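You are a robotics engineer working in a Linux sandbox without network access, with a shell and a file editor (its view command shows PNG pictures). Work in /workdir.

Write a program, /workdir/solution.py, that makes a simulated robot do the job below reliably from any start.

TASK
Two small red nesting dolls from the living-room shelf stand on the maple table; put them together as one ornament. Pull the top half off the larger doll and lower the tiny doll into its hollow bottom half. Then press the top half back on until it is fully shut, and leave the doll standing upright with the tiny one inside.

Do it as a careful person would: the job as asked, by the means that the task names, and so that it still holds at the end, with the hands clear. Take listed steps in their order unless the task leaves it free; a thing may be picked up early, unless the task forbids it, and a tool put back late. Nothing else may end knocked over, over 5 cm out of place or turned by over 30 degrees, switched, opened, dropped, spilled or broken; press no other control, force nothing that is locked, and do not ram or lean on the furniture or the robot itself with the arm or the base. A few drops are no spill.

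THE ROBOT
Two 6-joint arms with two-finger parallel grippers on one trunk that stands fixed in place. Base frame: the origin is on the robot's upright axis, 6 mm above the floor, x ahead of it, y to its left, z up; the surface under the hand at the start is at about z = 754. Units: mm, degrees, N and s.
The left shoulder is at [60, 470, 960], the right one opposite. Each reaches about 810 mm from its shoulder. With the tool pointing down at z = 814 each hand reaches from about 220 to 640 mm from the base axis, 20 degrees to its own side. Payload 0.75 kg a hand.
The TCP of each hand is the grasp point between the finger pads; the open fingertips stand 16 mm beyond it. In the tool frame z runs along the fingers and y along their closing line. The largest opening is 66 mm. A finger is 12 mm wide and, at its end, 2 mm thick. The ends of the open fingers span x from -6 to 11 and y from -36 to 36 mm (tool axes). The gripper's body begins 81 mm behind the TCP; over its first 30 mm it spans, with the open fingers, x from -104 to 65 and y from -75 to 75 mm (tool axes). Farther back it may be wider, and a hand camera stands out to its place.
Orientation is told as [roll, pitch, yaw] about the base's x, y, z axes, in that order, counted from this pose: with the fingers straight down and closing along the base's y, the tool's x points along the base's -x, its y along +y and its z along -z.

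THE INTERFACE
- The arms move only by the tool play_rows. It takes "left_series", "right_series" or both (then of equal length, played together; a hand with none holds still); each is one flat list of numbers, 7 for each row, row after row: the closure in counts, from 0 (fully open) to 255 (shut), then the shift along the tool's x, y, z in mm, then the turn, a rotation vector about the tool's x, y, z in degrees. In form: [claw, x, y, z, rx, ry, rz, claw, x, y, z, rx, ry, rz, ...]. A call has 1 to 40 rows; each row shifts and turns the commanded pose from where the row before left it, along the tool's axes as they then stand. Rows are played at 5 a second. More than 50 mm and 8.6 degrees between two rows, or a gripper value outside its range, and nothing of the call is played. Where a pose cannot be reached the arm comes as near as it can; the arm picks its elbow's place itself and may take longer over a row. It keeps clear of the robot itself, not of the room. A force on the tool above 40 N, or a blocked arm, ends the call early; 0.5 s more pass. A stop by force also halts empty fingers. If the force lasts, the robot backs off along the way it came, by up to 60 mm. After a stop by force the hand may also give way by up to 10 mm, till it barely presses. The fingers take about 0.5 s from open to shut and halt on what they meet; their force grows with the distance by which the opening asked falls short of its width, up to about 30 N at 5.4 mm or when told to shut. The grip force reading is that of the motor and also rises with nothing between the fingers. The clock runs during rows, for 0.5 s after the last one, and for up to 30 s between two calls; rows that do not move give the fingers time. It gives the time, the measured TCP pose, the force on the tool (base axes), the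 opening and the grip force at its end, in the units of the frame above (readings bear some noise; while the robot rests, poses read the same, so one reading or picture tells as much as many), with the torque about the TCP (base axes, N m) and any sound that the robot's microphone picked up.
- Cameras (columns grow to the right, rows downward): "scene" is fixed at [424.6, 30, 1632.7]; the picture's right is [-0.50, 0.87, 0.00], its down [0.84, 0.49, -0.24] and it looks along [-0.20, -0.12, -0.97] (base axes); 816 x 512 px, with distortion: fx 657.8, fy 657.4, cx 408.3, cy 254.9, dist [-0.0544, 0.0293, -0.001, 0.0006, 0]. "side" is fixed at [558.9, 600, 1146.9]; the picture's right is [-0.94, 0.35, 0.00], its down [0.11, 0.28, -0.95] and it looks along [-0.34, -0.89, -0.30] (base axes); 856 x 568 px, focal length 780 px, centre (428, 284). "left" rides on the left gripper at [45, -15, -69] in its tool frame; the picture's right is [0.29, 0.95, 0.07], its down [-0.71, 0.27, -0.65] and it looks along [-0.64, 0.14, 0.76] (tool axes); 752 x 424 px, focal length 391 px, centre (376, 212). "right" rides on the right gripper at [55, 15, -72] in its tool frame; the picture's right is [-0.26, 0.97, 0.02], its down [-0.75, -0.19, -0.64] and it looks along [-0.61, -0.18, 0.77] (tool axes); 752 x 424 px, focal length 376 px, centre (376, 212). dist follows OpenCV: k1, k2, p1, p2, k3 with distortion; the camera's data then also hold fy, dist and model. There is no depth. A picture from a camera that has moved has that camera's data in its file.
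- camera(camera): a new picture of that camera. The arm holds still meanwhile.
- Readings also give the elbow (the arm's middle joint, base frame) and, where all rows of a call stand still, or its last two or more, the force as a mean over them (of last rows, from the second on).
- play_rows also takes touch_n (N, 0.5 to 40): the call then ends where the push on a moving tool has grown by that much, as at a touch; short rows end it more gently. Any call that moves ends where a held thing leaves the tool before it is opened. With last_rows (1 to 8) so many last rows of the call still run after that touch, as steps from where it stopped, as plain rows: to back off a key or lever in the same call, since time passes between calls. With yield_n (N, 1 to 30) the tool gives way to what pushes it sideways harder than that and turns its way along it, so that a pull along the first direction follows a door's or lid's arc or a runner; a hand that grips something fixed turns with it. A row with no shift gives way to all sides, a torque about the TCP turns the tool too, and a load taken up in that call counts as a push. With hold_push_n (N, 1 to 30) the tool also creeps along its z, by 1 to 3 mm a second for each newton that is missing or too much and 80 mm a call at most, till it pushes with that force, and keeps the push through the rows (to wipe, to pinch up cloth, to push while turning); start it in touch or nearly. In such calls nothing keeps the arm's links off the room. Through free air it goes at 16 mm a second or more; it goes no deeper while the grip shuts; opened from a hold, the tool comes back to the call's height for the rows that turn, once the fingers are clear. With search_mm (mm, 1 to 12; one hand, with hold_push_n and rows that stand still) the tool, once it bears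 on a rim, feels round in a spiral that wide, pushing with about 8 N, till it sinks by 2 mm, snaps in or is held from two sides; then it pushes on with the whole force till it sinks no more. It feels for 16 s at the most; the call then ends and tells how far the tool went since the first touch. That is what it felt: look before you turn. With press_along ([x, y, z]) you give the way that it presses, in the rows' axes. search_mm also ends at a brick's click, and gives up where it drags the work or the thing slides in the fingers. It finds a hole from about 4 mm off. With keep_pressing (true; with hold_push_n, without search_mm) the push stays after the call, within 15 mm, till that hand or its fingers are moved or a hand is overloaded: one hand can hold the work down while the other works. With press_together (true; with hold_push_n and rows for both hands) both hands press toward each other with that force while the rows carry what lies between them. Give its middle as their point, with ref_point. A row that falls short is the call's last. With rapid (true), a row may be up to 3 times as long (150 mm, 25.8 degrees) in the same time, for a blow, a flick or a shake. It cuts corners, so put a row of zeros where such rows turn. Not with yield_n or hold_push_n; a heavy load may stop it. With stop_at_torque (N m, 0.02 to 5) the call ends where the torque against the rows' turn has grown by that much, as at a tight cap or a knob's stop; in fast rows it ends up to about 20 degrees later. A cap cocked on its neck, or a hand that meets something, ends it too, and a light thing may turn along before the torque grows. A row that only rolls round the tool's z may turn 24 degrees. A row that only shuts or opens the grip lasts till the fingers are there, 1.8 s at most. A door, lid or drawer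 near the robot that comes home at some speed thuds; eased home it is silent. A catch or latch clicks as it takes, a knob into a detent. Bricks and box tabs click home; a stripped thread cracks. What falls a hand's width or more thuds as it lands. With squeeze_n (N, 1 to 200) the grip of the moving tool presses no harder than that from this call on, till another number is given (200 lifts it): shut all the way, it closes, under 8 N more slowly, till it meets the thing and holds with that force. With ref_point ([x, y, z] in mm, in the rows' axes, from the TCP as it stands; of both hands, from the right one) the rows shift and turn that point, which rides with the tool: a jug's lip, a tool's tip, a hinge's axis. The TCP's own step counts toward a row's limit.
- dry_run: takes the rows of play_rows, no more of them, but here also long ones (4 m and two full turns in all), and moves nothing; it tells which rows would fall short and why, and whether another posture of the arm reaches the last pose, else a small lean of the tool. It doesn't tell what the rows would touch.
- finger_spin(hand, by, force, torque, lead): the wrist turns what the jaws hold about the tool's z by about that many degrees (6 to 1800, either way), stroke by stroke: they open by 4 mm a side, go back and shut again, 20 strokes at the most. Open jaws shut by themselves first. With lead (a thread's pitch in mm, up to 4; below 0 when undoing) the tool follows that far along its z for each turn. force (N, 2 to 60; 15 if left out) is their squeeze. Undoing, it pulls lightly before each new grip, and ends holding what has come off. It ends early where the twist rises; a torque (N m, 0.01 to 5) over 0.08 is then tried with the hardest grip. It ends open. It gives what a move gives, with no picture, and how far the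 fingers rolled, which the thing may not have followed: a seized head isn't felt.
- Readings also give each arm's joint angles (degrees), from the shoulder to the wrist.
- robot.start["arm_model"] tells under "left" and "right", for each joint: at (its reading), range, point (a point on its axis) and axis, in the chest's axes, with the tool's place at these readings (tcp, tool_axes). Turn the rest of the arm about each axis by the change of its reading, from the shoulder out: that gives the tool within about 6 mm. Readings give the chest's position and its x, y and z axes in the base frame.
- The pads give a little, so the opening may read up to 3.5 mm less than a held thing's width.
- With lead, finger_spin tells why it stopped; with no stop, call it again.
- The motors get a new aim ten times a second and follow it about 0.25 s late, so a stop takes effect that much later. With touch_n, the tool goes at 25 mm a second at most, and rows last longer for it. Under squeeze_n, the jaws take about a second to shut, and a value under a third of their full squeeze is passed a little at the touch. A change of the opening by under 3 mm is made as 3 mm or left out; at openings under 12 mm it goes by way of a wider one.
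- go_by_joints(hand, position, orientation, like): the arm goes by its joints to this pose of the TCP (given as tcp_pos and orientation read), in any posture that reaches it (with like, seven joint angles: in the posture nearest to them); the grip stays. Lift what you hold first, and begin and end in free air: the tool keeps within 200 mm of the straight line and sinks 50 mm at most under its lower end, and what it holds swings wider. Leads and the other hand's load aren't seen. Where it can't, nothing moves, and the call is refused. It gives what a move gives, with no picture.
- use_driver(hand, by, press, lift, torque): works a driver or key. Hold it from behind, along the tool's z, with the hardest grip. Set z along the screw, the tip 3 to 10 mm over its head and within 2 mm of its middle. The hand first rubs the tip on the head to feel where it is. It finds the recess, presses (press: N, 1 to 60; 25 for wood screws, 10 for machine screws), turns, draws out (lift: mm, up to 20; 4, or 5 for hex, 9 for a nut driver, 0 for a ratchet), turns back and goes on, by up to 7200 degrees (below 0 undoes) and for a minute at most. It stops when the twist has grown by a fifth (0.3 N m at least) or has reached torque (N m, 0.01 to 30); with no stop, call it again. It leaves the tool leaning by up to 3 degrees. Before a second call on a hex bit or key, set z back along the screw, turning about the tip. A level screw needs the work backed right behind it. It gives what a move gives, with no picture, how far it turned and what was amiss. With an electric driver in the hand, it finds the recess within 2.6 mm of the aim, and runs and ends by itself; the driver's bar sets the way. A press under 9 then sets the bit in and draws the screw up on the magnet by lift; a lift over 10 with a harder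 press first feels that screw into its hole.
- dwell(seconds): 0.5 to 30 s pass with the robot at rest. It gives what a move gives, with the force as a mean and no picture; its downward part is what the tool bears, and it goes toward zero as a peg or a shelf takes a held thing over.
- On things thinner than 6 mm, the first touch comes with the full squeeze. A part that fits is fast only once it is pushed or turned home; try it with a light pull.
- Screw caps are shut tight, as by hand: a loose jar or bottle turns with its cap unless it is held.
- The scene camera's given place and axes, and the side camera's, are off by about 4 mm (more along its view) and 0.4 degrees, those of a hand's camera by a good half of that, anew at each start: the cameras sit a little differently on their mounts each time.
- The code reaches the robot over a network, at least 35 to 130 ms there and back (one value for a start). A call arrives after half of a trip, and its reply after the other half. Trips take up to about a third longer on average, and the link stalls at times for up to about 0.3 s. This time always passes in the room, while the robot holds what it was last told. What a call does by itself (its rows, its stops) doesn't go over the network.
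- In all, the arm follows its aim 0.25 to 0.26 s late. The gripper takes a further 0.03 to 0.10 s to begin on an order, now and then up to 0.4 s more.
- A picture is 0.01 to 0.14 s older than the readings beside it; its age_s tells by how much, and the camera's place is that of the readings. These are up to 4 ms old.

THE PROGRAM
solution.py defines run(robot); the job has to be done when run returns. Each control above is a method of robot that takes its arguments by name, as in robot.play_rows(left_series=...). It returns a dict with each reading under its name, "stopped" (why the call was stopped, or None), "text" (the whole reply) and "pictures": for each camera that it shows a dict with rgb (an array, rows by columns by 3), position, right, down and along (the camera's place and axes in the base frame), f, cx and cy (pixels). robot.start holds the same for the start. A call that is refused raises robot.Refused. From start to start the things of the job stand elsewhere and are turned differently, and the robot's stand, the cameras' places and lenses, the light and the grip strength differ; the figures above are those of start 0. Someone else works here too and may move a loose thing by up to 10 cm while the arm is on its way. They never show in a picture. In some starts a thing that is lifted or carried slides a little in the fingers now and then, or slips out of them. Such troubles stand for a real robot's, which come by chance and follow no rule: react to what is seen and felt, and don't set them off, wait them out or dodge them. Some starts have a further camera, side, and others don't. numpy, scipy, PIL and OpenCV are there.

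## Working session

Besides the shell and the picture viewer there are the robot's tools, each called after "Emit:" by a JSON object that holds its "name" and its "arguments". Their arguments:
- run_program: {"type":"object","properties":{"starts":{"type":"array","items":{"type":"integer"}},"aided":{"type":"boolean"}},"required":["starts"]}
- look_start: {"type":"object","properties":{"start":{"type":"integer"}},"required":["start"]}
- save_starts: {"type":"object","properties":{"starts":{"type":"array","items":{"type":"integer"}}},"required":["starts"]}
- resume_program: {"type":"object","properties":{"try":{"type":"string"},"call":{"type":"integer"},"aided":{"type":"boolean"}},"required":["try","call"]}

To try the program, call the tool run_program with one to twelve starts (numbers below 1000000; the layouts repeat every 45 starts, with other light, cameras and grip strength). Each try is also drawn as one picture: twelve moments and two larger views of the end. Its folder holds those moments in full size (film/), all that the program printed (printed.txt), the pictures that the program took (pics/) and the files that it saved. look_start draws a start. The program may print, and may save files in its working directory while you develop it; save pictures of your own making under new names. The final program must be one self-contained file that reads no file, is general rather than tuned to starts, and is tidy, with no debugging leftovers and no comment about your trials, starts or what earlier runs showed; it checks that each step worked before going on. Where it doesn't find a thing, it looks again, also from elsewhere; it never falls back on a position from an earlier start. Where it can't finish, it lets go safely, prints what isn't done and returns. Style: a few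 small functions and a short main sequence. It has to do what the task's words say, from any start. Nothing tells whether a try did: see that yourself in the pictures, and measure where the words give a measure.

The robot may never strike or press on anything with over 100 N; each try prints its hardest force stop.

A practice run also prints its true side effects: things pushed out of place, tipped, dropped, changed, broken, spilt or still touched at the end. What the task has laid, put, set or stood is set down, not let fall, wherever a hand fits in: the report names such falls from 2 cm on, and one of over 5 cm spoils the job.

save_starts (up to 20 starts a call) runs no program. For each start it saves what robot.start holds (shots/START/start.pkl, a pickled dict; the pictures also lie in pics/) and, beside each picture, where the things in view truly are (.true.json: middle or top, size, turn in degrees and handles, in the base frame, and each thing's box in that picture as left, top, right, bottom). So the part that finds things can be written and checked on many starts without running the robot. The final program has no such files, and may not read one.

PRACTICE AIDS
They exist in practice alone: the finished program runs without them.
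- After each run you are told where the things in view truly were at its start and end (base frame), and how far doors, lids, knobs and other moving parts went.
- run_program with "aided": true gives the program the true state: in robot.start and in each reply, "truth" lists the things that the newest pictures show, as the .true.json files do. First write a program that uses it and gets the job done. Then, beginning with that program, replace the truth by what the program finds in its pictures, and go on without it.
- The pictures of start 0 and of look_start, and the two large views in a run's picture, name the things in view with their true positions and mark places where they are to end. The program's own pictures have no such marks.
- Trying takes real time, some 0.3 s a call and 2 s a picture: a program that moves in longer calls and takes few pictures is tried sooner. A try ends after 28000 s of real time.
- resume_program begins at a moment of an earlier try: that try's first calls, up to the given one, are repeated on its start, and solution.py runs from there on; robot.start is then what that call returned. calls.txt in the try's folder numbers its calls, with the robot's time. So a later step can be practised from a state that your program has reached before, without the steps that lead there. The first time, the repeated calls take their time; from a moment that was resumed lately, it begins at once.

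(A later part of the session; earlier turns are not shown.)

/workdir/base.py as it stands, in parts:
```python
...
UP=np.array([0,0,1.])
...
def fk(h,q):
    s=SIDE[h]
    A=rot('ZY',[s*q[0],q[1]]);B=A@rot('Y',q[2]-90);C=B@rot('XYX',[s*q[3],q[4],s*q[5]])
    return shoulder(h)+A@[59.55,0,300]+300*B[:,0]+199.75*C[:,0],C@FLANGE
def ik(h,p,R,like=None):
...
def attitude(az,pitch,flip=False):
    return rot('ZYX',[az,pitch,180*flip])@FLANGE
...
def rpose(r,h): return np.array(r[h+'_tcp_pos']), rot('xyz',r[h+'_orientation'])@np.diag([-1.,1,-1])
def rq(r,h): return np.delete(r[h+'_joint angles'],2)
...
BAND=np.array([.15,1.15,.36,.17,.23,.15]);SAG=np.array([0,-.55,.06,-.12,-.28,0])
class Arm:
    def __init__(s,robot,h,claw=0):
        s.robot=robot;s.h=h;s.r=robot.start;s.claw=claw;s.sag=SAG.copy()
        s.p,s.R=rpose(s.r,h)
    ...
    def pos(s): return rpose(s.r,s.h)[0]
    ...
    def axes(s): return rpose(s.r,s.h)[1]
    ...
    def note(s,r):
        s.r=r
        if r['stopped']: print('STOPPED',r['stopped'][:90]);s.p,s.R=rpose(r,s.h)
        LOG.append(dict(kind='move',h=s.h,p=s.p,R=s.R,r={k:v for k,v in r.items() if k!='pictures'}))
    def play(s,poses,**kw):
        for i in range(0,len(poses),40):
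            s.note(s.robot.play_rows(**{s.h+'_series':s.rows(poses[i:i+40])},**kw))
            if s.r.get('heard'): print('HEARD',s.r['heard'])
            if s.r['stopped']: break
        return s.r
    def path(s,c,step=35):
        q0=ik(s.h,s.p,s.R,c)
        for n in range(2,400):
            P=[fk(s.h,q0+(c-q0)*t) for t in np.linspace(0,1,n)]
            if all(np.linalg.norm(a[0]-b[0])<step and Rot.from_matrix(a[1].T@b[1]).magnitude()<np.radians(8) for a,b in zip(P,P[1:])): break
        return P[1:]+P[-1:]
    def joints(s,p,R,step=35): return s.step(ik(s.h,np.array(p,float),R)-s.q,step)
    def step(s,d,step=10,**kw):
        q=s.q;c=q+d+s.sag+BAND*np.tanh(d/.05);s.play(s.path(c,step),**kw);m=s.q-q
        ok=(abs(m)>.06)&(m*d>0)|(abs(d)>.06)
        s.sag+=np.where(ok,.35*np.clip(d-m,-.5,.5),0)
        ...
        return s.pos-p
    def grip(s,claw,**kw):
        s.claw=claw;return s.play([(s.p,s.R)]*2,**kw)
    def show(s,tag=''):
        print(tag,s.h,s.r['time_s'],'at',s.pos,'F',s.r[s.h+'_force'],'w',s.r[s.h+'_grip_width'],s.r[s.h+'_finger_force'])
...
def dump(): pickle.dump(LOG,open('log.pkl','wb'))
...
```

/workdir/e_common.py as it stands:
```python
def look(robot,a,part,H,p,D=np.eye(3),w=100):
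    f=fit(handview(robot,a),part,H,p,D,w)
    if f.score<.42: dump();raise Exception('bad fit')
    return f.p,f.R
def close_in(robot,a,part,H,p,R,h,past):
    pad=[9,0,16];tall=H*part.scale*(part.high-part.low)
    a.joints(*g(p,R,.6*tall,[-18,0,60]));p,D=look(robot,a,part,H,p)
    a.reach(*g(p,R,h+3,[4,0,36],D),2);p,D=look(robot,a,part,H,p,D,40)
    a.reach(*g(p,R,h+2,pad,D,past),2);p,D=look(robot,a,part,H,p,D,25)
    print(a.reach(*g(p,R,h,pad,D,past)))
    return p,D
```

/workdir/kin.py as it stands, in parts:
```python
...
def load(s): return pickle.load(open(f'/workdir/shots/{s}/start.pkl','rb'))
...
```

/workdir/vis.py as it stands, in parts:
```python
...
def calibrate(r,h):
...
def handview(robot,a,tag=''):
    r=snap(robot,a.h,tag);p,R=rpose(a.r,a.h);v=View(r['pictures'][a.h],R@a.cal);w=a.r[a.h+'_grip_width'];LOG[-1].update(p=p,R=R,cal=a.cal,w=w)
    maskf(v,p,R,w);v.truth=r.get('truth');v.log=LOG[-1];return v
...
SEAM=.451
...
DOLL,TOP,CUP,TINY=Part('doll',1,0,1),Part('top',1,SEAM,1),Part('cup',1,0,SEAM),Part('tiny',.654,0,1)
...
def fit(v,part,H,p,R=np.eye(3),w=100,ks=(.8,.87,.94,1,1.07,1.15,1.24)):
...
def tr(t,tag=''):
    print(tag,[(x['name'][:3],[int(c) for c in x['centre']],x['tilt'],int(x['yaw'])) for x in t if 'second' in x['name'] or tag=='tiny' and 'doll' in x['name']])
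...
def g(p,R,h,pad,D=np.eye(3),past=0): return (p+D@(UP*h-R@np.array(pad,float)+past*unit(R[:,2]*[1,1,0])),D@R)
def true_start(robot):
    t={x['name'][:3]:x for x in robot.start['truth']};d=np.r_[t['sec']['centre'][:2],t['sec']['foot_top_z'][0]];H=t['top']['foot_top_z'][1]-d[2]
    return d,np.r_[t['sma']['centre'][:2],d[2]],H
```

Emit:
{"name": "run_program", "arguments": {"starts": [0,5,7], "aided": true}}

```text
start 0: the program ran to its end; ended at 408 s after 173 calls; force stops 12, the hardest at 40 N; side effects: nesting doll is still touched; picture: runs/020_start0/film.png
truly, at the start (base frame, mm): second smallest nesting doll middle [480.0, -5.0, 769.0], turned 69.0 degrees; smallest nesting doll middle [337.0, -116.0, 774.0], turned 68.0 degrees; top of the second smallest nesting doll middle [480.0, -5.0, 797.0], turned 69.0 degrees; tumbler middle [672.0, 242.0, 800.0], turned 128.0 degrees
truly, at the end (base frame, mm): second smallest nesting doll middle [472.0, -19.0, 769.0], turned 67.0 degrees; smallest nesting doll middle [337.0, -116.0, 774.0], turned 68.0 degrees; top of the second smallest nesting doll middle [485.0, 53.0, 767.0], turned -93.0 degrees; tea timer middle [745.0, 92.0, 817.0], turned 78.0 degrees; tumbler middle [672.0, 242.0, 800.0], turned 128.0 degrees; poetry book middle [628.0, -303.0, 787.0], turned 65.0 degrees; travel book middle [628.0, -303.0, 766.0], turned 77.0 degrees; teaspoon middle [759.0, 250.0, 761.0], turned 64.0 degrees
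-2.1 11.6] [ 0.13 -0.65 -0.6   0.19 -0.    0.6 ] 31.9
off [0, 2] [0.1 1.7 6. ] [('sec', [478, -7, 769], 0, 69), ('top', [481, 4, 804], 16, 67)]
 search [ 1.9  5.  -2.8] 18 ['h: [-0.5, 0.3, -4.9]'] [('sec', [482, -2, 769], 0, 69), ('top', [483, 13, 795], 31, 63)]
  up [-4.2  5.9 15.7]
 pulled 1 [1.3 0.8 6.5] [ 0.02 -0.35  0.35  0.33 -0.07 -0.17] 31.3
off [-2, -2] [-1.8 -1.7  6.2] [('sec', [481, -4, 769], 0, 69), ('top', [483, 10, 803], 26, 63)]
 search [-6.1 -8.1 -1.9] 17 ['h: [-6.4, -7.4, -2.0]'] [('sec', [476, -9, 769], 0, 69), ('top', [477, 7, 795], 34, 66)]
  up [-1.3 -6.4  6. ]
 pulled 1 [ 2.4 -2.7  5.3] [ 0.12 -0.27  0.2   0.21  0.01 -0.1 ] 31.3
off [0, -2] [-0.  -1.9  6.5] [('sec', [485, -6, 769], 0, 66), ('top', [484, 13, 800], 38, 65)]
 search [ 3.6  0.8 -6.7] 19 ['h: [0.6, 1.8, -4.5]'] [('sec', [486, -8, 770], 6, 65), ('top', [490, 20, 786], 55, 51)]
  up [-10.6   3.7  -0.9]
STOPPED stopped in row 5 (right hand): it sank and bears again, or is held from two sides; the com
STOPPED stopped in row 19 (right hand): the force on the tool passed its limit at 40 N (the readin
STOPPED stopped in row 19 (right hand): the force on the tool passed its limit at 40 N (the readin
STOPPED stopped in row 17 (right hand): the force on the tool passed its limit at 40 N (the readin
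STOPPED stopped in row 22 (right hand): the force on the tool passed its limit at 40 N (the readin
STOPPED stopped in row 18 (right hand): the force on the tool passed its limit at 40 N (the readin
STOPPED stopped in row 21 (right hand): the force on the tool passed its limit at 40 N (the readin
STOPPED stopped in row 18 (right hand): the force on the tool passed its limit at 40 N (the readin
STOPPED stopped in row 19 (right hand): the force on the tool passed its limit at 40 N (the readin
STOPPED stopped in row 22 (right hand): the force on the tool passed its limit at 40 N (the readin
STOPPED stopped in row 19 (right hand): the force on the tool passed its limit at 40 N (the readin
STOPPED stopped in row 20 (right hand): the force on the tool passed its limit at 40 N (the readin
STOPPED stopped in row 19 (right hand): the force on the tool passed its limit at 40 N (the readin
 pulled 11 [-5.6 -6.4  4.5] [ 0.64 -2.1   0.23 -0.56  0.09  1.27] 28.8
off [2, 0] [ 4.5  2.  19.6] [('sec', [475, -14, 791], 3, 68), ('top', [485, 53, 767], 106, -93)]
 search [ 7.7  3.9 -5.3] 19 ['h: [0.2, -0.9, -4.7]', ''] [('sec', [478, -16, 770], 4, 74), ('top', [485, 53, 767], 106, -93)]
  up [-5.5 -4.6  0.6]

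start 5: the program ran to its end; ended at 323 s after 161 calls; force stops 0; side effects: nesting doll/cap is still touched; picture: runs/020_start5/film.png
truly, at the start (base frame, mm): second smallest nesting doll middle [446.0, 92.0, 780.0], turned 103.0 degrees; smallest nesting doll middle [366.0, 51.0, 785.0], turned 51.0 degrees; top of the second smallest nesting doll middle [446.0, 92.0, 808.0], turned 103.0 degrees; tea timer middle [637.0, 326.0, 828.0], turned 46.0 degrees; poetry book middle [632.0, -234.0, 798.0], turned 49.0 degrees; travel book middle [632.0, -234.0, 777.0], turned 62.0 degrees; tumbler middle [628.0, 419.0, 811.0], turned 40.0 degrees
truly, at the end (base frame, mm): second smallest nesting doll middle [446.0, 82.0, 780.0], turned 103.0 degrees; smallest nesting doll middle [366.0, 51.0, 785.0], turned 51.0 degrees; top of the second smallest nesting doll middle [453.0, 121.0, 779.0], turned -176.0 degrees; tea timer middle [637.0, 326.0, 828.0], turned 46.0 degrees; tumbler middle [628.0, 419.0, 811.0], turned 40.0 degrees; poetry book middle [632.0, -234.0, 798.0], turned 49.0 degrees; travel book middle [632.0, -234.0, 777.0], turned 62.0 degrees
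59.0
[ 0.4 -0.1 -1. ] 0.9
[ 0.1  0.  -3.3] 1.8
[ 0.15  0.5  -0.41]
[0.47 0.21 0.66]
 right 49.2 at [443.1  87.8 808.6] F [9.7, 10.1, 0.9] w 32.0 31.3
[-0.03 -1.31 -0.38  0.14 -0.17 -0.14] [ 0.1  -1.57 -0.09  0.48  0.17 -0.24]
HEARD pop
 pulled 1 [-1.1 -0.5  4.1] [ 0.   -0.26 -0.04 -0.11 -0.05  0.06] 32.0
off [2, 0] [ 2.3 -0.7  6.2] [('sec', [445, 91, 780], 0, 103), ('top', [447, 90, 815], 1, 103)]
STOPPED stopped in row 5 (right hand): it sank and bears again, or is held from two sides; the com
HEARD snap
 search [ 0.   1.4 -2.5] 12 ['h: [-1.5, -2.7, -5.0]'] [('sec', [447, 93, 780], 0, 103), ('top', [447, 93, 808], 0, 105)]
HEARD pop
 pulled 0 [ 2.6  2.9 22.3] [ 0.    0.18  0.07  0.11  0.03 -0.06] 32.0
off [0, 2] [-0.3  2.1  8.5] [('sec', [447, 93, 780], 0, 103), ('top', [446, 95, 816], 0, 106)]
 search [3.1 8.2 0.6] 18 ['h: [3.3, 4.7, -2.2]'] [('sec', [449, 96, 780], 0, 103), ('top', [449, 107, 808], 23, 109)]
  up [-4.   0.7  2.2]
 pulled 7 [-1.5 -5.4  4.1] [ 0.19 -1.3  -0.78  0.31  0.1   0.1 ] 31.6
off [-2, -2] [-1.8 -1.8  6.6] [('sec', [446, 92, 781], 2, 102), ('top', [443, 92, 816], 3, 113)]
 search [ 3.2  5.3 -1.8] 18 ['h: [3.1, 4.8, -3.4]'] [('sec', [448, 94, 780], 0, 102), ('top', [447, 106, 808], 23, 116)]
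  up [-4.1  6.  12.8]
 pulled 3 [-3.6 -0.5  7.2] [-0.06 -0.66 -0.1  -0.01  0.25 -0.11] 31.6
off [0, -2] [-0.6 -2.   5.6] [('sec', [443, 90, 780], 0, 102), ('top', [445, 102, 813], 25, 113)]
STOPPED stopped in row 5 (right hand): it sank and bears again, or is held from two sides; the com
 search [ 0.   0.  -4.6] 8 ['h: [-1.2, -1.6, -7.5]'] [('sec', [446, 87, 780], 0, 102), ('top', [448, 109, 800], 49, 121)]
  up [13.4  1.2 58.6]
 pulled 5 [-1.8 -3.7  4.1] [ 0.04 -0.98  0.01  0.97 -0.22 -0.73] 28.8
off [2, 0] [ 2.  -0.1  6.7] [('sec', [446, 82, 780], 0, 103), ('top', [451, 120, 787], 97, -173)]
STOPPED stopped in row 5 (right hand): the held thing left the tool; the commanded pose is now the
 search [4.9 4.9 9.5] 2 ['h: [2.7, 3.0, 9.0]'] [('sec', [446, 82, 780], 0, 103), ('top', [456, 118, 780], 98, 170)]
  up [ 5.6  3.1 47.7]

start 7: the program crashed; ended at 70 s after 54 calls; force stops 0; side effects: nesting doll is still touched; picture: runs/020_start7/film.png
truly, at the start (base frame, mm): second smallest nesting doll middle [501.0, 92.0, 777.0], turned 90.0 degrees; smallest nesting doll middle [436.0, 24.0, 781.0], turned 151.0 degrees; top of the second smallest nesting doll middle [501.0, 92.0, 802.0], turned 90.0 degrees
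truly, at the end (base frame, mm): second smallest nesting doll middle [502.0, 93.0, 777.0], turned 90.0 degrees; smallest nesting doll middle [436.0, 24.0, 781.0], turned 151.0 degrees; top of the second smallest nesting doll middle [492.0, 148.0, 776.0], turned -149.0 degrees; tea timer middle [733.0, 249.0, 827.0], turned 130.0 degrees; tumbler middle [695.0, 341.0, 810.0], turned 57.0 degrees; poetry book middle [642.0, -280.0, 797.0], turned 101.0 degrees; travel book middle [642.0, -280.0, 776.0], turned 114.0 degrees; mug middle [713.0, 468.0, 812.0], turned -119.0 degrees; wooden tray middle [936.0, 0.0, 795.0], turned 83.0 degrees; teaspoon middle [835.0, 371.0, 771.0], turned 82.0 degrees
52.0
[ 0.1 -0.1 -0.5] 0.9
[ 0.3  0.2 -1.5] 1.8
[ 0.37 -0.4   0.13]
[ 2.63 -1.5   1.83]
HEARD pop
 right 56.5 at [501.3  90.  800.6] F [-6.7, -11.5, 6.4] w 27.0 31.8
[-0.01 -1.49 -0.37  0.15  0.13 -0.04] [ 0.94 -1.3  -0.22 -0.19 -0.01 -0.04]
 pulled 2 [-3.6  1.7  6.3] [ 0.   -0.45  0.03  0.35 -0.06 -0.05] 26.6
STOPPED stopped in row 1 (right hand): the held thing left the tool; the commanded pose is now the
Traceback (most recent call last):
  File "solution.py", line 239, in run
    T.reach(seat+[*off,15],R,3);T.reach(seat+[*off,6],R,.8);print('off',off,T.pos-seat,end='');tr(handview(robot,B).truth);t0=T.r['time_s']
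    ~~~~~~~^^^^^^^^^^^^^^^^^^^^
  File "solution.py", line 80, in reach
    if s.r['stopped']: dump();raise Exception('stop')
                              ^^^^^^^^^^^^^^^^^^^^^^^
Exception: stop
```

```bash
cd /workdir && python - <<'EOF'
s=open('base.py').read()
s=s.replace("s.sag=SAG.copy()","s.sag=SAG.copy();s.band=BAND.copy();s.moves=np.zeros(6)")
s=s.replace("[:90]);s.p,s.R=rpose(r,s.h)","[:90]);s.p,s.R=rpose(r,s.h);s.moves[:]=0")
i=s.index('    def step');j=s.index('    def grip')
s=s[:i]+'''    def step(s,d,step=10,learn=True,**kw):
        q=s.q;way=np.tanh(d/.05);s.play(s.path(q+d+s.sag+s.band*way,step),**kw)
        if learn and not s.r['stopped']:
            ok=abs(d)>.1;miss=ok*(q+d-s.q);fresh=s.moves==0
            s.sag+=np.where(fresh,miss,.25*np.clip(miss,-.5,.5));s.band=np.clip(s.band+.15*way*~fresh*np.clip(miss,-.5,.5),.3*BAND,2*BAND);s.moves+=ok&(abs(s.q-q)>.1)
    def nudge(s,e,**kw):
        q=s.q;W=np.array([.5,0,.7,1,1,0]);J=np.array([fk(s.h,q+x)[0]-fk(s.h,q)[0] for x in np.eye(6)*.1]).T*10*W
        s.step(W*(J.T@np.linalg.solve(J@J.T+.3*np.eye(3),e)),**kw)
    def reach(s,p,R=None,tol=.9,n=7,step=10):
        gain=1
        for i in range(n):
            e=p-s.pos;q=s.q;was=s.pos
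            if (i or R is None) and np.linalg.norm(e)<tol: break
            if R is not None and (np.linalg.norm(e)>5 or Rot.from_matrix(R.T@s.axes).magnitude()>.03): s.step(ik(s.h,p,R,q)-q,step)
            else: s.nudge(e*gain)
            if s.r['stopped']: dump();raise Exception('stop')
            gain=gain+.5 if np.linalg.norm(s.pos-was)<.25 else 1
        return s.pos-p
'''+s[j:]
open('base.py','w').write(s)
EOF
cat >> e_common.py <<'EOF'
def pull(T,seat,R):
    for k in range(12):
        T.step(ik(T.h,seat+UP*(5+3*k),R,T.q)-T.q,3,learn=False)
        if T.pos[2]-seat[2]>4: break
    print(' pulled',k,T.pos-seat,T.r['right_grip_width'])
def opened(robot):
    global QUIET;QUIET=True
    d,tiny,H=true_start(robot);print(H)
    B=Arm(robot,'left',claw=60);T=Arm(robot,'right',claw=80)
    for a in (B,T): a.cal=calibrate(robot.start,a.h)
    RB=attitude(-95,35);RT=attitude(85,35)
    pB,DB=close_in(robot,B,DOLL,H,d,RB,SEAM*H-20,-1)
    B.grip(255,squeeze_n=6);B.grip(255,squeeze_n=200)
    pT,DT=close_in(robot,T,DOLL,H,d,RT,SEAM*H+3,.5)
    T.grip(255,squeeze_n=6);T.grip(255,squeeze_n=200);T.show()
    seat,R=T.pos,T.axes;pull(T,seat,R);T.reach(seat+12*UP,R,2);B.grip(70);B.reach(B.pos-60*B.axes[:,2],B.axes,20);B.joints([350,300,950],attitude(-40,60))
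    return B,T,H,pT,DT,seat,R
EOF
sed -i 's/f.score<.42/f.score<.33/' e_common.py
cat > e.py <<'EOF'
def run(robot):
    B,T,H,p,D,seat,R=opened(robot)
    v=handview(robot,T);c=fit(v,CUP,H,p,D,25,(.95,1,1.05));t=fit(v,TOP,H,p+SEAM*H*UP+T.pos-seat,D,25,(.95,1,1.05));print('cup',c.p-p,c.score,'top',t.p-p-SEAM*H*UP-T.pos+seat,t.score)
    a=np.random.default_rng(int(p[0])).uniform(0,6.28);off=2*np.array([np.cos(a),np.sin(a),0]);print('off',off)
    T.reach(seat+off+6*UP,R);T.nudge(seat+off+3.5*UP-T.pos,learn=False);print(T.pos-seat,end='');tr(handview(robot,T).truth)
    T.grip(95);tr(handview(robot,T).truth,'let go')
    for az in (85,10,85):
        RT=attitude(az,35)
        if abs(T.axes[:,2]@RT[:,2])<.9:
            T.reach(T.pos-45*T.axes[:,2],T.axes,10);T.claw=70;T.reach(*g(p,RT,SEAM*H,[4,0,50],D),3);p,D=look(robot,T,CUP,H,p,D)
        T.reach(*g(p,RT,SEAM*H-2,[9,0,16],D,1),2);p,D=look(robot,T,CUP,H,p,D,25);T.reach(*g(p,RT,SEAM*H-5,[9,0,16],D,1))
        w=T.grip(255,squeeze_n=6)['right_grip_width'];handview(robot,T);T.grip(95);v=handview(robot,T)
        c=fit(v,CUP,H,p,D,25,(.95,1,1.05));t=fit(v,TOP,H,p+SEAM*H*UP,D,25,(.95,1,1.05));print('vise',az,w,(D.T@(t.p-c.p-c.R[:,2]*SEAM*H)).round(1),end='');tr(v.truth)
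    dump()
EOF
cat base.py vis.py e_common.py e.py > solution.py
```

```text
(no output)
```

Emit:
{"name": "run_program", "arguments": {"starts": [0,2,5,7], "aided": true}}

```text
start 0: the program ran to its end; ended at 91 s after 74 calls; force stops 0; side effects: the hand isn't clear of nesting doll; picture: runs/021_start0/film.png
truly, at the start (base frame, mm): second smallest nesting doll middle [480.0, -5.0, 769.0], turned 69.0 degrees; smallest nesting doll middle [337.0, -116.0, 774.0], turned 68.0 degrees; top of the second smallest nesting doll middle [480.0, -5.0, 797.0], turned 69.0 degrees; tumbler middle [672.0, 242.0, 800.0], turned 128.0 degrees
truly, at the end (base frame, mm): second smallest nesting doll middle [484.0, -2.0, 769.0], turned 65.0 degrees; smallest nesting doll middle [337.0, -116.0, 774.0], turned 68.0 degrees; top of the second smallest nesting doll middle [484.0, -2.0, 798.0], turned 58.0 degrees; tea timer middle [745.0, 92.0, 817.0], turned 78.0 degrees; tumbler middle [672.0, 242.0, 800.0], turned 128.0 degrees; poetry book middle [628.0, -303.0, 787.0], turned 65.0 degrees; travel book middle [628.0, -303.0, 766.0], turned 77.0 degrees; teaspoon middle [759.0, 250.0, 761.0], turned 64.0 degrees; mug middle [646.0, 544.0, 802.0], turned 172.0 degrees; wooden tray middle [922.0, -88.0, 785.0], turned 85.0 degrees
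59.0
[-0.09  0.    0.12]
[ 0.63 -0.06  0.61]
 right 35.2 at [485.6 -16.3 800.5] F [6.3, 4.0, -0.4] w 31.9 29.1
HEARD pop
 pulled 2 [-1.1 -1.   4.9] 31.9
cup [-0.83 -1.51 -0.02] 0.6390977443609023 top [0.8  0.03 0.44] 1.0
off [-1.94 -0.5   0.  ]
[-1.7 -0.5  3.6] [('sec', [480, -6, 769], 0, 69), ('top', [479, -5, 801], 1, 69)]
let go [('sec', [480, -6, 769], 0, 69), ('top', [480, -6, 798], 0, 68)]
vise 85 32.9 [0.1 1.2 0.6] [('sec', [479, -6, 769], 0, 69), ('top', [479, -6, 798], 0, 68)]
vise 10 32.9 [ 2.  -0.1  0.6] [('sec', [484, -3, 769], 0, 62), ('top', [484, -3, 798], 0, 44)]
vise 85 33.2 [0.  0.7 0.7] [('sec', [484, -2, 769], 0, 65), ('top', [484, -2, 798], 0, 58)]

start 2: the program crashed; ended at 133 s after 102 calls; force stops 0; side effects: none; picture: runs/021_start2/film.png
truly, at the start (base frame, mm): second smallest nesting doll middle [408.0, 71.0, 772.0], turned 102.0 degrees; smallest nesting doll middle [292.0, -84.0, 777.0], turned 177.0 degrees; top of the second smallest nesting doll middle [408.0, 71.0, 800.0], turned 102.0 degrees; poetry book middle [551.0, -196.0, 791.0], turned 114.0 degrees; travel book middle [551.0, -196.0, 770.0], turned 127.0 degrees; tumbler middle [496.0, 428.0, 804.0], turned 148.0 degrees; tea timer middle [654.0, 300.0, 820.0], turned 82.0 degrees
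truly, at the end (base frame, mm): second smallest nesting doll middle [408.0, 72.0, 772.0], turned 98.0 degrees; smallest nesting doll middle [292.0, -84.0, 777.0], turned 177.0 degrees; tumbler middle [496.0, 428.0, 804.0], turned 148.0 degrees; tea timer middle [654.0, 300.0, 820.0], turned 82.0 degrees; top of the second smallest nesting doll middle [440.0, 28.0, 770.0], turned -79.0 degrees; mug middle [590.0, 479.0, 805.0], turned -112.0 degrees
58.0
[ 0.41  0.21 -0.25]
[-50.35  11.31  17.72]
 right 48.0 at [349.4  73.  825.4] F [-0.4, -0.6, -3.9] w 0.0 4.9
HEARD pop
 pulled 6 [53.  -9.9  6.2] 0.0
cup [-0.42  1.95 -6.64] 0.3826086956521739 top [-6.27 -6.81  1.75] 0.11904761904761904
off [-0.18  1.99  0.  ]
[ 67.1 -16.  -12.2] [('sec', [408, 71, 772], 0, 99), ('top', [417, 39, 770], 106, -155)]
let go [('sec', [408, 71, 772], 0, 99), ('top', [417, 39, 770], 106, -155)]
vise 85 0.0 [-5.8 -2.8 -3.4] [('sec', [408, 71, 772], 0, 99), ('top', [417, 39, 770], 106, -155)]
Traceback (most recent call last):
  File "solution.py", line 244, in run
    T.reach(T.pos-45*T.axes[:,2],T.axes,10);T.claw=70;T.reach(*g(p,RT,SEAM*H,[4,0,50],D),3);p,D=look(robot,T,CUP,H,p,D)
                                                                                                ~~~~^^^^^^^^^^^^^^^^^^^
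  File "solution.py", line 209, in look
    if f.score<.33: dump();raise Exception('bad fit')
                           ^^^^^^^^^^^^^^^^^^^^^^^^^^
Exception: bad fit

start 5: the program crashed; ended at 23 s after 18 calls; force stops 0; side effects: nesting doll tipped; nesting doll was pushed out of place; the hand isn't clear of nesting doll; picture: runs/021_start5/film.png
truly, at the start (base frame, mm): second smallest nesting doll middle [446.0, 92.0, 780.0], turned 103.0 degrees; smallest nesting doll middle [366.0, 51.0, 785.0], turned 51.0 degrees; top of the second smallest nesting doll middle [446.0, 92.0, 808.0], turned 103.0 degrees; tea timer middle [637.0, 326.0, 828.0], turned 46.0 degrees; poetry book middle [632.0, -234.0, 798.0], turned 49.0 degrees; travel book middle [632.0, -234.0, 777.0], turned 62.0 degrees; tumbler middle [628.0, 419.0, 811.0], turned 40.0 degrees
truly, at the end (base frame, mm): second smallest nesting doll middle [455.0, 56.0, 784.0], turned -42.0 degrees; smallest nesting doll middle [366.0, 51.0, 785.0], turned 51.0 degrees; top of the second smallest nesting doll middle [458.0, 29.0, 779.0], turned -42.0 degrees; tea timer middle [637.0, 326.0, 828.0], turned 46.0 degrees; poetry book middle [632.0, -234.0, 798.0], turned 49.0 degrees; tumbler middle [628.0, 419.0, 811.0], turned 40.0 degrees; travel book middle [632.0, -234.0, 777.0], turned 62.0 degrees
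59.0
Traceback (most recent call last):
  File "solution.py", line 236, in run
    B,T,H,p,D,seat,R=opened(robot)
                     ~~~~~~^^^^^^^
  File "solution.py", line 229, in opened
    pB,DB=close_in(robot,B,DOLL,H,d,RB,SEAM*H-20,-1)
          ~~~~~~~~^^^^^^^^^^^^^^^^^^^^^^^^^^^^^^^^^^
  File "solution.py", line 215, in close_in
    a.reach(*g(p,R,h+2,pad,D,past),2);p,D=look(robot,a,part,H,p,D,25)
                                          ~~~~^^^^^^^^^^^^^^^^^^^^^^^
  File "solution.py", line 209, in look
    if f.score<.33: dump();raise Exception('bad fit')
                           ^^^^^^^^^^^^^^^^^^^^^^^^^^
Exception: bad fit

start 7: the program crashed; ended at 63 s after 40 calls; force stops 0; side effects: nesting doll is still touched; nesting doll/cap is still touched; picture: runs/021_start7/film.png
truly, at the start (base frame, mm): second smallest nesting doll middle [501.0, 92.0, 777.0], turned 90.0 degrees; smallest nesting doll middle [436.0, 24.0, 781.0], turned 151.0 degrees; top of the second smallest nesting doll middle [501.0, 92.0, 802.0], turned 90.0 degrees
truly, at the end (base frame, mm): second smallest nesting doll middle [502.0, 98.0, 781.0], turned 105.0 degrees; smallest nesting doll middle [436.0, 24.0, 781.0], turned 151.0 degrees; top of the second smallest nesting doll middle [505.0, 108.0, 803.0], turned 125.0 degrees; tea timer middle [733.0, 249.0, 827.0], turned 130.0 degrees; tumbler middle [695.0, 341.0, 810.0], turned 57.0 degrees; poetry book middle [642.0, -280.0, 797.0], turned 101.0 degrees; travel book middle [642.0, -280.0, 776.0], turned 114.0 degrees; mug middle [713.0, 468.0, 812.0], turned -119.0 degrees; teaspoon middle [835.0, 371.0, 771.0], turned 82.0 degrees; wooden tray middle [936.0, 0.0, 795.0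], turned 83.0 degrees
52.0
[-0.09 -0.17  0.83]
HEARD pop
HEARD snap
[-9.93 -4.89  4.4 ]
 right 54.9 at [492.   79.1 804.3] F [5.8, -10.6, 17.0] w 23.3 32.8
 pulled 0 [5.1 6.7 4.3] 21.5
STOPPED stopped in row 4 (right hand): the held thing left the tool; the commanded pose is now the
Traceback (most recent call last):
  File "solution.py", line 236, in run
    B,T,H,p,D,seat,R=opened(robot)
                     ~~~~~~^^^^^^^
  File "solution.py", line 233, in opened
    seat,R=T.pos,T.axes;pull(T,seat,R);T.reach(seat+12*UP,R,2);B.grip(70);B.reach(B.pos-60*B.axes[:,2],B.axes,20);B.joints([350,300,950],attitude(-40,60))
                                       ~~~~~~~^^^^^^^^^^^^^^^^
  File "solution.py", line 81, in reach
    if s.r['stopped']: dump();raise Exception('stop')
                              ^^^^^^^^^^^^^^^^^^^^^^^
Exception: stop
```

```bash
cd /workdir && cat > lg.py <<'EOF'
exec(open('base.py').read())
import sys,glob
LOG=pickle.load(open(sorted(glob.glob('runs/%s*/log.pkl'%sys.argv[1]))[-1],'rb'));np.set_printoptions(precision=1,linewidth=200);k=0
sel=eval('np.s_[%s]'%(sys.argv[2] if len(sys.argv)>2 else ':'))
for i,m in list(enumerate(LOG))[sel]:
    if m['kind']=='move':
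        h=m['h'];r=m['r'];q=rq(r,h);c=ik(h,m['p'],m['R'],q)
        print(i,h[0],r['time_s'],rpose(r,h)[0],'q',q,'lead',None if c is None else c-q,'w',r[h+'_grip_width'],r.get('heard',''),(r['stopped'] or '')[20:70])
    elif m['kind']=='pic':
        print(i,'pic',sum(x['kind']=='pic' for x in LOG[:i]),m['cam'],*['%s %s %s %.2f'%(f[0][0],f[4][1],Rot.from_matrix(f[4][2]).as_rotvec(degrees=True)[:2],f[4][0]) for f in m.get('fits',[])],[(x['name'][:3],[int(c) for c in x['centre']],x['tilt']) for x in m['truth'] or [] if 'doll' in x['name']])
    else: print(i,m.get('text',''))
EOF
python lg.py 021_start5; python lg.py 021_start2 14:36;python lg.py 021_start7 14:34
```

```text
0 l 5.3 [455.6 151.1 819. ] q [  21.    38.8   99.  -105.3  -53.9   51.9] lead [-0.1  0.3  0.9  0.  -0.3 -0. ] w 50.0  
1 pic 0 left doll [463.1  97.2 751.5] [ 2.9 -3.1] 0.89 [('sec', [446, 92, 780], 0), ('sma', [366, 51, 785], 0), ('top', [446, 92, 808], 0)]
2 l 7.7 [429.7 115.  805.5] q [  24.9   43.9   94.4 -105.   -59.5   51.6] lead [ 0.1  0.8 -0.6  0.2 -0.3  0. ] w 50.0  
3 l 8.7 [429.7 114.3 804.4] q [  24.9   44.3   94.  -104.9  -59.9   51.7] lead [-0.1  0.6 -0.4  0.1 -0.1  0.2] w 50.0  
4 l 9.8 [430.6 113.7 805.3] q [  24.9   44.4   93.8 -104.9  -60.    51.9] lead [-0.1  0.3 -0.3  0.  -0.2 -0.1] w 50.0  
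5 l 11.0 [429.9 113.4 806.3] q [  24.9   44.4   93.7 -104.9  -60.3   51.8] lead [-0.1 -1.4 -0.1  0.1 -0.1 -0.1] w 50.0  
6 l 12.3 [430.4 112.9 807.1] q [  24.9   44.4   93.6 -104.8  -60.4   51.8] lead [-0.1  0.1 -0.1  0.1 -0.1 -0.2] w 50.0  
7 l 13.3 [428.8 113.6 805.8] q [  24.9   44.4   94.  -104.8  -60.4   51.7] lead [-0.1 -0.8  0.4 -0.1 -0.2 -0.1] w 50.0  
8 l 14.4 [428.9 112.8 808.1] q [  24.9   44.4   93.6 -104.8  -60.9   51.6] lead [-0.1 -0.1 -0.2 -0.3  0.1 -0.1] w 50.0  
9 pic 1 left doll [464.1  91.  753.3] [ 0.2 -0.8] 0.48 [('sec', [447, 89, 782], 11), ('sma', [366, 51, 785], 0), ('top', [451, 84, 810], 11)]
10 l 16.4 [441.8  94.1 791. ] q [  26.5   48.4   89.  -103.2  -58.5   53.2] lead [-0.   0.7 -0.6  0.1  0.2  0.3] w 50.0  
11 l 17.5 [443.1  93.9 791.1] q [  26.5   48.6   88.6 -103.2  -58.5   53.3] lead [-0.3  0.6 -0.3  0.   0.1  0.3] w 50.0  
12 l 18.5 [442.6  94.  790.2] q [  26.5   48.6   88.6 -103.4  -58.5   53.5] lead [-0.4 -0.6  0.4  0.3 -0.1 -0.4] w 50.0  
13 l 19.6 [444.3  94.2 791.2] q [  26.4   48.6   88.6 -102.9  -58.5   53.2] lead [-0.3 -0.7 -0.3 -0.1 -0.2 -0.1] w 50.0  
14 l 20.6 [444.   94.9 790.7] q [  26.4   48.6   88.6 -103.3  -58.5   53.5] lead [-0.3 -0.9  0.2 -0.2 -0.3  0. ] w 50.0  
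15 l 21.7 [443.8  94.2 791.4] q [  26.4   48.6   88.6 -103.   -58.6   53. ] lead [-0.2 -1.   0.4 -0.  -0.3  0.1] w 50.0  
16 l 22.8 [443.4  94.2 791.4] q [  26.4   48.6   88.6 -103.1  -58.8   53.4] lead [-0.3 -1.1  0.1 -0.4 -0.3  0.2] w 50.0  
17 pic 2 left doll [463.   75.9 757.4] [ 0.9 -1.1] 0.17 [('sec', [455, 56, 784], 100), ('sma', [366, 51, 785], 0), ('top', [458, 29, 779], 100)]
14 r 23.4 [370.9  47.4 827.7] q [ 47.8  43.4  89.2 -87.9 -36.   62. ] lead [ 0.4  0.8 -0.4  0.5 -0.4 -0.6] w 45.0  
15 r 24.4 [366.5  49.9 828.1] q [ 48.2  43.4  89.2 -88.  -36.3  61.9] lead [ 0.1  0.4 -0.2  0.8 -0.3 -0.7] w 45.0  
16 r 25.4 [367.4  49.7 830. ] q [ 48.   43.4  89.2 -87.3 -36.8  61.3] lead [-0.2  0.2  0.2  0.3 -0.  -0.3] w 45.0  
17 r 26.3 [364.5  51.6 830.1] q [ 48.3  43.4  89.2 -87.2 -36.8  61.9] lead [-0.   0.5 -0.1  0.3 -0.2 -0.4] w 45.0  
18 r 27.3 [367.2  50.2 831.1] q [ 47.9  43.4  89.2 -86.9 -37.1  61.1] lead [-0.   0.5 -0.   0.1  0.  -0.1] w 45.0  
19 r 28.3 [366.1  50.9 831.2] q [ 48.   43.4  89.2 -86.9 -37.3  61. ] lead [ 0.2  0.5  0.2 -0.1  0.1  0.3] w 45.0  
20 pic 4 right doll [401.4  68.5 762.6] [-1.  -3.1] 0.72 [('sec', [406, 71, 773], 2), ('sma', [292, -84, 777], 0), ('top', [406, 72, 800], 2)]
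21 r 29.9 [359.6  70.9 825.1] q [ 49.4  46.9  83.6 -90.7 -38.8  65.4] lead [ 0.2  0.8 -0.5 -0.  -0.1  0.3] w 44.6  
22 r 30.8 [357.6  71.8 825.2] q [ 49.5  46.9  83.6 -90.7 -38.8  66. ] lead [ 0.2  0.6 -0.2  0.6 -0.2 -0.3] w 45.0  
23 r 31.8 [358.2  72.4 826. ] q [ 49.5  46.9  83.5 -90.5 -38.8  65.7] lead [-0.1  0.6 -0.3  0.6 -0.3 -0.3] w 45.0  
24 r 32.8 [357.9  72.3 825.9] q [ 49.5  46.9  83.5 -90.6 -38.9  66. ] lead [-0.1  0.6  0.2  0.7 -0.3 -0.6] w 45.0  
25 r 33.8 [358.3  73.  826.4] q [ 49.5  46.9  83.4 -90.2 -38.9  65.6] lead [-0.1  0.4  0.5  0.5 -0.4 -0.4] w 45.0  
26 r 34.9 [357.   72.4 826.2] q [ 49.5  46.9  83.4 -90.6 -39.3  65.9] lead [-0.1 -0.7  0.5  0.2 -0.2 -0.3] w 45.0  
27 r 35.9 [357.1  72.5 826.3] q [ 49.5  46.9  83.4 -90.5 -39.3  65.8] lead [-0.1  0.2  0.4  0.7 -0.3 -0.6] w 45.0  
28 pic 5 right doll [402.4  68.2 762.7] [-1.8 -3.1] 0.66 [('sec', [407, 71, 773], 3), ('sma', [292, -84, 777], 0), ('top', [406, 72, 800], 3)]
29 r 37.2 [351.4  73.1 824.4] q [ 49.7  47.1  83.1 -92.2 -40.2  67.5] lead [ 0.1  0.8 -0.5 -0.2 -0.2  0.4] w 45.0  
30 r 38.6 [352.2  73.2 825.5] q [ 49.6  47.1  82.8 -92.7 -40.5  68. ] lead [-0.1 -1.1 -0.2  0.2 -0.1  0.1] w 45.0  
31 r 39.5 [352.5  73.7 826.4] q [ 49.6  47.1  82.8 -92.3 -40.5  67.8] lead [ 0.1 -1.1  0.6  0.5 -0.2 -0.3] w 45.0  
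32 r 40.5 [350.7  73.  824.9] q [ 49.7  47.1  83.  -92.6 -40.6  67.6] lead [ 0.  -1.   0.4  0.1 -0.2 -0. ] w 45.0  
33 r 41.5 [350.9  73.7 826.4] q [ 49.7  47.1  83.  -91.9 -40.7  67.6] lead [-0.2 -1.   0.1  0.  -0.2  0.5] w 45.0  
34 r 42.5 [349.7  73.1 825.8] q [ 49.7  47.1  83.  -92.3 -41.   67.8] lead [-0.1 -0.6 -0.2 -0.2 -0.1  0.3] w 45.0  
35 r 43.4 [348.9  73.6 826.2] q [ 49.7  47.1  82.9 -92.6 -41.2  68. ] lead [-0.  -0.8 -0.   0.2  0.  -0.3] w 45.0  
14 r 25.8 [470.2  68.8 809. ] q [  42.6   59.9   55.8 -117.5  -42.1   92.6] lead [-0.1 -1.8  0.   0.1  0.3 -0.5] w 45.1  
15 r 26.9 [469.8  68.8 808.7] q [  42.6   59.9   56.  -117.2  -42.1   92.2] lead [-0.2 -1.9  0.6 -0.   0.1 -0.3] w 45.1  
16 r 27.9 [469.1  67.9 807.6] q [  42.6   59.9   56.2 -117.2  -42.1   92.2] lead [-0.1 -2.   0.7  0.  -0.1 -0.4] w 45.1  
17 r 28.9 [467.3  67.2 806.3] q [  42.6   59.9   56.3 -117.4  -42.5   92.2] lead [-0.1 -2.   0.6  0.1  0.2 -0.3] w 45.1  
18 r 30.0 [466.8  67.2 806.4] q [  42.6   59.9   56.3 -117.3  -42.6   92.4] lead [-0.  -2.   0.   0.1  0.1 -0.4] w 45.1  
19 r 31.0 [466.8  67.3 806.1] q [  42.6   59.9   56.3 -117.4  -42.6   92.4] lead [-0.1 -2.1 -0.2  0.3  0.  -0.6] w 45.1  
20 pic 4 right doll [499.1  93.4 757.3] [-2.2 -3.3] 0.74 [('sec', [501, 92, 777], 0), ('sma', [436, 24, 781], 0), ('top', [501, 92, 802], 0)]
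21 r 33.2 [487.2  81.7 805.4] q [  43.    64.5   46.6 -122.9  -41.9   98.5] lead [ 0.9  0.9  0.  -0.7  0.1  0.7] w 45.1 pop 
22 r 34.3 [487.5  82.  805. ] q [  43.1   64.7   46.3 -123.6  -41.9   99.3] lead [ 1.   0.9  1.1 -0.1  0.   0.1] w 45.5  
23 r 35.3 [487.1  82.1 804.7] q [  43.1   64.7   46.6 -123.   -41.7   98.7] lead [ 1.2  1.   1.  -0.1 -0.3  0.2] w 45.9  
24 r 36.4 [487.   82.  804.4] q [  43.1   64.7   46.6 -123.   -41.8   98.6] lead [ 1.3  1.1  1.1 -0.6 -0.3  0.8] w 45.5  
25 r 37.4 [486.8  82.  804.2] q [  43.1   64.7   46.6 -123.2  -41.8   99. ] lead [ 1.4  1.2  1.2 -0.4 -0.5  0.5] w 45.9  
26 r 38.4 [486.6  82.1 804.3] q [  43.1   64.6   46.8 -122.7  -41.6   98.9] lead [ 1.6  1.4  1.1 -0.5 -0.8  0.6] w 45.9 snap 
27 r 39.5 [486.5  81.7 804.2] q [  43.1   64.6   46.6 -123.2  -41.9   99. ] lead [ 1.7  1.5  0.3 -0.5 -0.6  0.6] w 45.9  
28 pic 5 right doll [499.2  93.1 756.5] [-1.7 -3. ] 0.78 [('sec', [500, 93, 777], 0), ('sma', [436, 24, 781], 0), ('top', [500, 93, 802], 0)]
29 r 41.1 [486.7  81.9 804. ] q [  42.9   64.9   46.6 -121.6  -42.1   97.5] lead [ 1.8  1.8  1.2 -0.5 -0.4  0.5] w 45.9  
30 r 42.2 [486.7  81.9 804. ] q [  42.9   64.9   46.5 -121.9  -42.1   98. ] lead [ 1.9  2.   1.4 -0.5 -0.5  0.7] w 45.9  
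31 r 43.2 [486.7  81.9 803.9] q [  42.9   64.9   46.5 -121.9  -42.1   98. ] lead [ 2.   2.1  1.5 -0.3 -0.6  0.7] w 45.9  
32 r 44.2 [486.6  82.  804. ] q [  42.9   65.    46.4 -121.8  -42.3   98.1] lead [ 2.2  2.2  1.7 -0.4 -0.6  0.7] w 46.2  
33 r 45.3 [486.5  82.  803.9] q [  42.9   64.9   46.6 -121.4  -42.2   97.7] lead [ 2.3  2.5  1.7 -0.9 -0.8  1. ] w 46.2  
```

```bash
cd /workdir && python lg.py 017_start5 0:6; python lg.py 021_start0 0:5; cat > an.py <<'EOF'
exec(open('base.py').read());exec(open('vis.py').read())
LOG=pickle.load(open('runs/021_start5/log.pkl','rb'))
f=LOG[1]['fits'][0][4];print(f,Rot.from_matrix(f[2]).as_rotvec(degrees=True));print(g(f[1],attitude(-95,35),9.6,[4,0,36],f[2]))
print(LOG[2]['r']['text'][:400]);print(LOG[2]['p'])
EOF
python an.py; sed -n '/^class Arm/,$p' base.py
```

```text
0 l 5.4 [455.4 150.  821. ] q [  21.7   37.9   98.7 -107.7  -52.6   54.7] lead [-0.2  0.4  0.9 -0.  -0.4 -0.2] w 50.0  
1 pic 0 left doll [463.8  97.4 752.4] [ 2.9 -3.1] 0.86 [('sec', [446, 92, 780], 0), ('sma', [366, 51, 785], 0), ('top', [446, 92, 808], 0)]
2 l 7.6 [462.6 121.2 788.2] q [  25.4   43.7   93.5 -107.   -48.    53.9] lead [ 0.2  0.6 -0.4 -0.2  0.5  0.2] w 50.0  
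3 l 8.6 [464.6 122.1 787. ] q [  25.4   43.7   93.4 -107.1  -47.3   54. ] lead [ 0.1 -0.6  0.5 -0.1  0.2 -0.1] w 50.0  
4 pic 1 left doll [462.2  96.4 753.6] [ 3.  -3.4] 0.88 [('sec', [446, 92, 780], 0), ('sma', [366, 51, 785], 0), ('top', [446, 92, 808], 0)]
5 l 10.4 [461.  102.9 778.5] q [  27.8   45.7   91.4 -106.2  -45.9   55. ] lead [ 0.1  0.5 -0.3  0.2  0.3  0. ] w 50.0  
0 l 5.1 [486.2  53.2 811. ] q [  29.9   50.2   76.9   71.6   51.5 -112.9] lead [-0.1  0.6  0.7  0.2 -0.5 -0.3] w 49.9  
1 pic 0 left doll [482.1  -3.5 758.2] [-0.7  2.7] 0.85 [('sec', [480, -5, 769], 0), ('sma', [337, -116, 774], 0), ('top', [480, -5, 797], 0)]
2 l 7.1 [485.4  25.  788.8] q [  32.3   56.5   69.    71.1   52.2 -107.6] lead [ 0.1  0.5  0.   0.2 -0.2 -0.3] w 49.9  
3 l 8.3 [486.   23.7 790.5] q [  32.3   56.5   68.8   71.4   52.3 -107.6] lead [-0.2 -0.5 -0.1  0.1  0.1 -0.2] w 49.9  
4 pic 1 left doll [482.7  -2.4 757.5] [-0.5  2.9] 0.83 [('sec', [480, -5, 769], 0), ('sma', [337, -116, 774], 0), ('top', [480, -5, 797], 0)]
(np.float64(0.8894230769230769), array([463.13,  97.19, 751.53]), array([[ 1.  , -0.  , -0.05],
       [ 0.  ,  1.  , -0.05],
       [ 0.05,  0.05,  1.  ]])) [ 2.9  -3.09  0.15]
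(array([463.58, 122.56, 786.46]), array([[ 0.09,  1.  , -0.04],
       [ 0.61, -0.09, -0.79],
       [-0.79,  0.05, -0.62]]))
time_s: 7.7
left_tcp_pos: [429.7, 115.0, 805.5]
left_orientation: [-4.1, -58.2, -98.4]
left_force: [-13.2, 7.1, 6.7]
left_ft_torque: [0.29, -0.25, 0.21]
left_grip_width: 50.0
left_finger_force: 0.0
left_joint angles: [24.9, 43.9, 0.0, 94.4, -105.0, -59.5, 51.6]
left_elbow: [287.9, 364.1, 1135.1]
right_tcp_pos: [345.9, -73.2, 979.1]
right_orientation: [-0.8, 0.5, 0.1]
right_force: [-2.4, -2.0, -1.2
[429.22 113.55 801.73]
class Arm:
    def __init__(s,robot,h,claw=0):
        s.robot=robot;s.h=h;s.r=robot.start;s.claw=claw;s.sag=SAG.copy();s.band=BAND.copy();s.moves=np.zeros(6)
        s.p,s.R=rpose(s.r,h)
    @property
    def q(s): return ik(s.h,*rpose(s.r,s.h),rq(s.r,s.h))
    @property
    def pos(s): return rpose(s.r,s.h)[0]
    @property
    def axes(s): return rpose(s.r,s.h)[1]
    def rows(s,poses):
        rows=[]
        for p,R in poses:
            t=np.round(s.R.T@(p-s.p),1);r=np.round(Rot.from_matrix(s.R.T@R).as_rotvec(degrees=True),2)
            rows+=[int(s.claw),*t.tolist(),*r.tolist()]
            s.p,s.R=s.p+s.R@t,s.R@Rot.from_rotvec(r,degrees=True).as_matrix()
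        return rows
    def note(s,r):
        s.r=r
        if r['stopped']: print('STOPPED',r['stopped'][:90]);s.p,s.R=rpose(r,s.h);s.moves[:]=0
        LOG.append(dict(kind='move',h=s.h,p=s.p,R=s.R,r={k:v for k,v in r.items() if k!='pictures'}))
    def play(s,poses,**kw):
        for i in range(0,len(poses),40):
            s.note(s.robot.play_rows(**{s.h+'_series':s.rows(poses[i:i+40])},**kw))
            if s.r.get('heard'): print('HEARD',s.r['heard'])
            if s.r['stopped']: break
        return s.r
    def path(s,c,step=35):
        q0=ik(s.h,s.p,s.R,c)
        for n in range(2,400):
            P=[fk(s.h,q0+(c-q0)*t) for t in np.linspace(0,1,n)]
            if all(np.linalg.norm(a[0]-b[0])<step and Rot.from_matrix(a[1].T@b[1]).magnitude()<np.radians(8) for a,b in zip(P,P[1:])): break
        return P[1:]+P[-1:]
    def joints(s,p,R,step=35): return s.step(ik(s.h,np.array(p,float),R)-s.q,step)
    def step(s,d,step=10,learn=True,**kw):
        q=s.q;way=np.tanh(d/.05);s.play(s.path(q+d+s.sag+s.band*way,step),**kw)
        if learn and not s.r['stopped']:
            ok=abs(d)>.1;miss=ok*(q+d-s.q);fresh=s.moves==0
            s.sag+=np.where(fresh,miss,.25*np.clip(miss,-.5,.5));s.band=np.clip(s.band+.15*way*~fresh*np.clip(miss,-.5,.5),.3*BAND,2*BAND);s.moves+=ok&(abs(s.q-q)>.1)
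    def nudge(s,e,**kw):
        q=s.q;W=np.array([.5,0,.7,1,1,0]);J=np.array([fk(s.h,q+x)[0]-fk(s.h,q)[0] for x in np.eye(6)*.1]).T*10*W
        s.step(W*(J.T@np.linalg.solve(J@J.T+.3*np.eye(3),e)),**kw)
    def reach(s,p,R=None,tol=.9,n=7,step=10):
        gain=1
        for i in range(n):
            e=p-s.pos;q=s.q;was=s.pos
            if (i or R is None) and np.linalg.norm(e)<tol: break
            if R is not None and (np.linalg.norm(e)>5 or Rot.from_matrix(R.T@s.axes).magnitude()>.03): s.step(ik(s.h,p,R,q)-q,step)
            else: s.nudge(e*gain)
            if s.r['stopped']: dump();raise Exception('stop')
            gain=gain+.5 if np.linalg.norm(s.pos-was)<.25 else 1
        return s.pos-p
    def grip(s,claw,**kw):
        s.claw=claw;return s.play([(s.p,s.R)]*2,**kw)
    def show(s,tag=''):
        print(tag,s.h,s.r['time_s'],'at',s.pos,'F',s.r[s.h+'_force'],'w',s.r[s.h+'_grip_width'],s.r[s.h+'_finger_force'])
def snap(robot,c,tag=''):
    r=robot.camera(camera=c);LOG.append(dict(kind='pic',cam=c,tag=tag,pic=r['pictures'][c],truth=r.get('truth')));return r
def dump(): pickle.dump(LOG,open('log.pkl','wb'))
def both(A,B,PA,PB,**kw):
    r=A.robot.play_rows(**{A.h+'_series':A.rows(PA),B.h+'_series':B.rows(PB)},**kw);A.note(r);B.note(r)
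```

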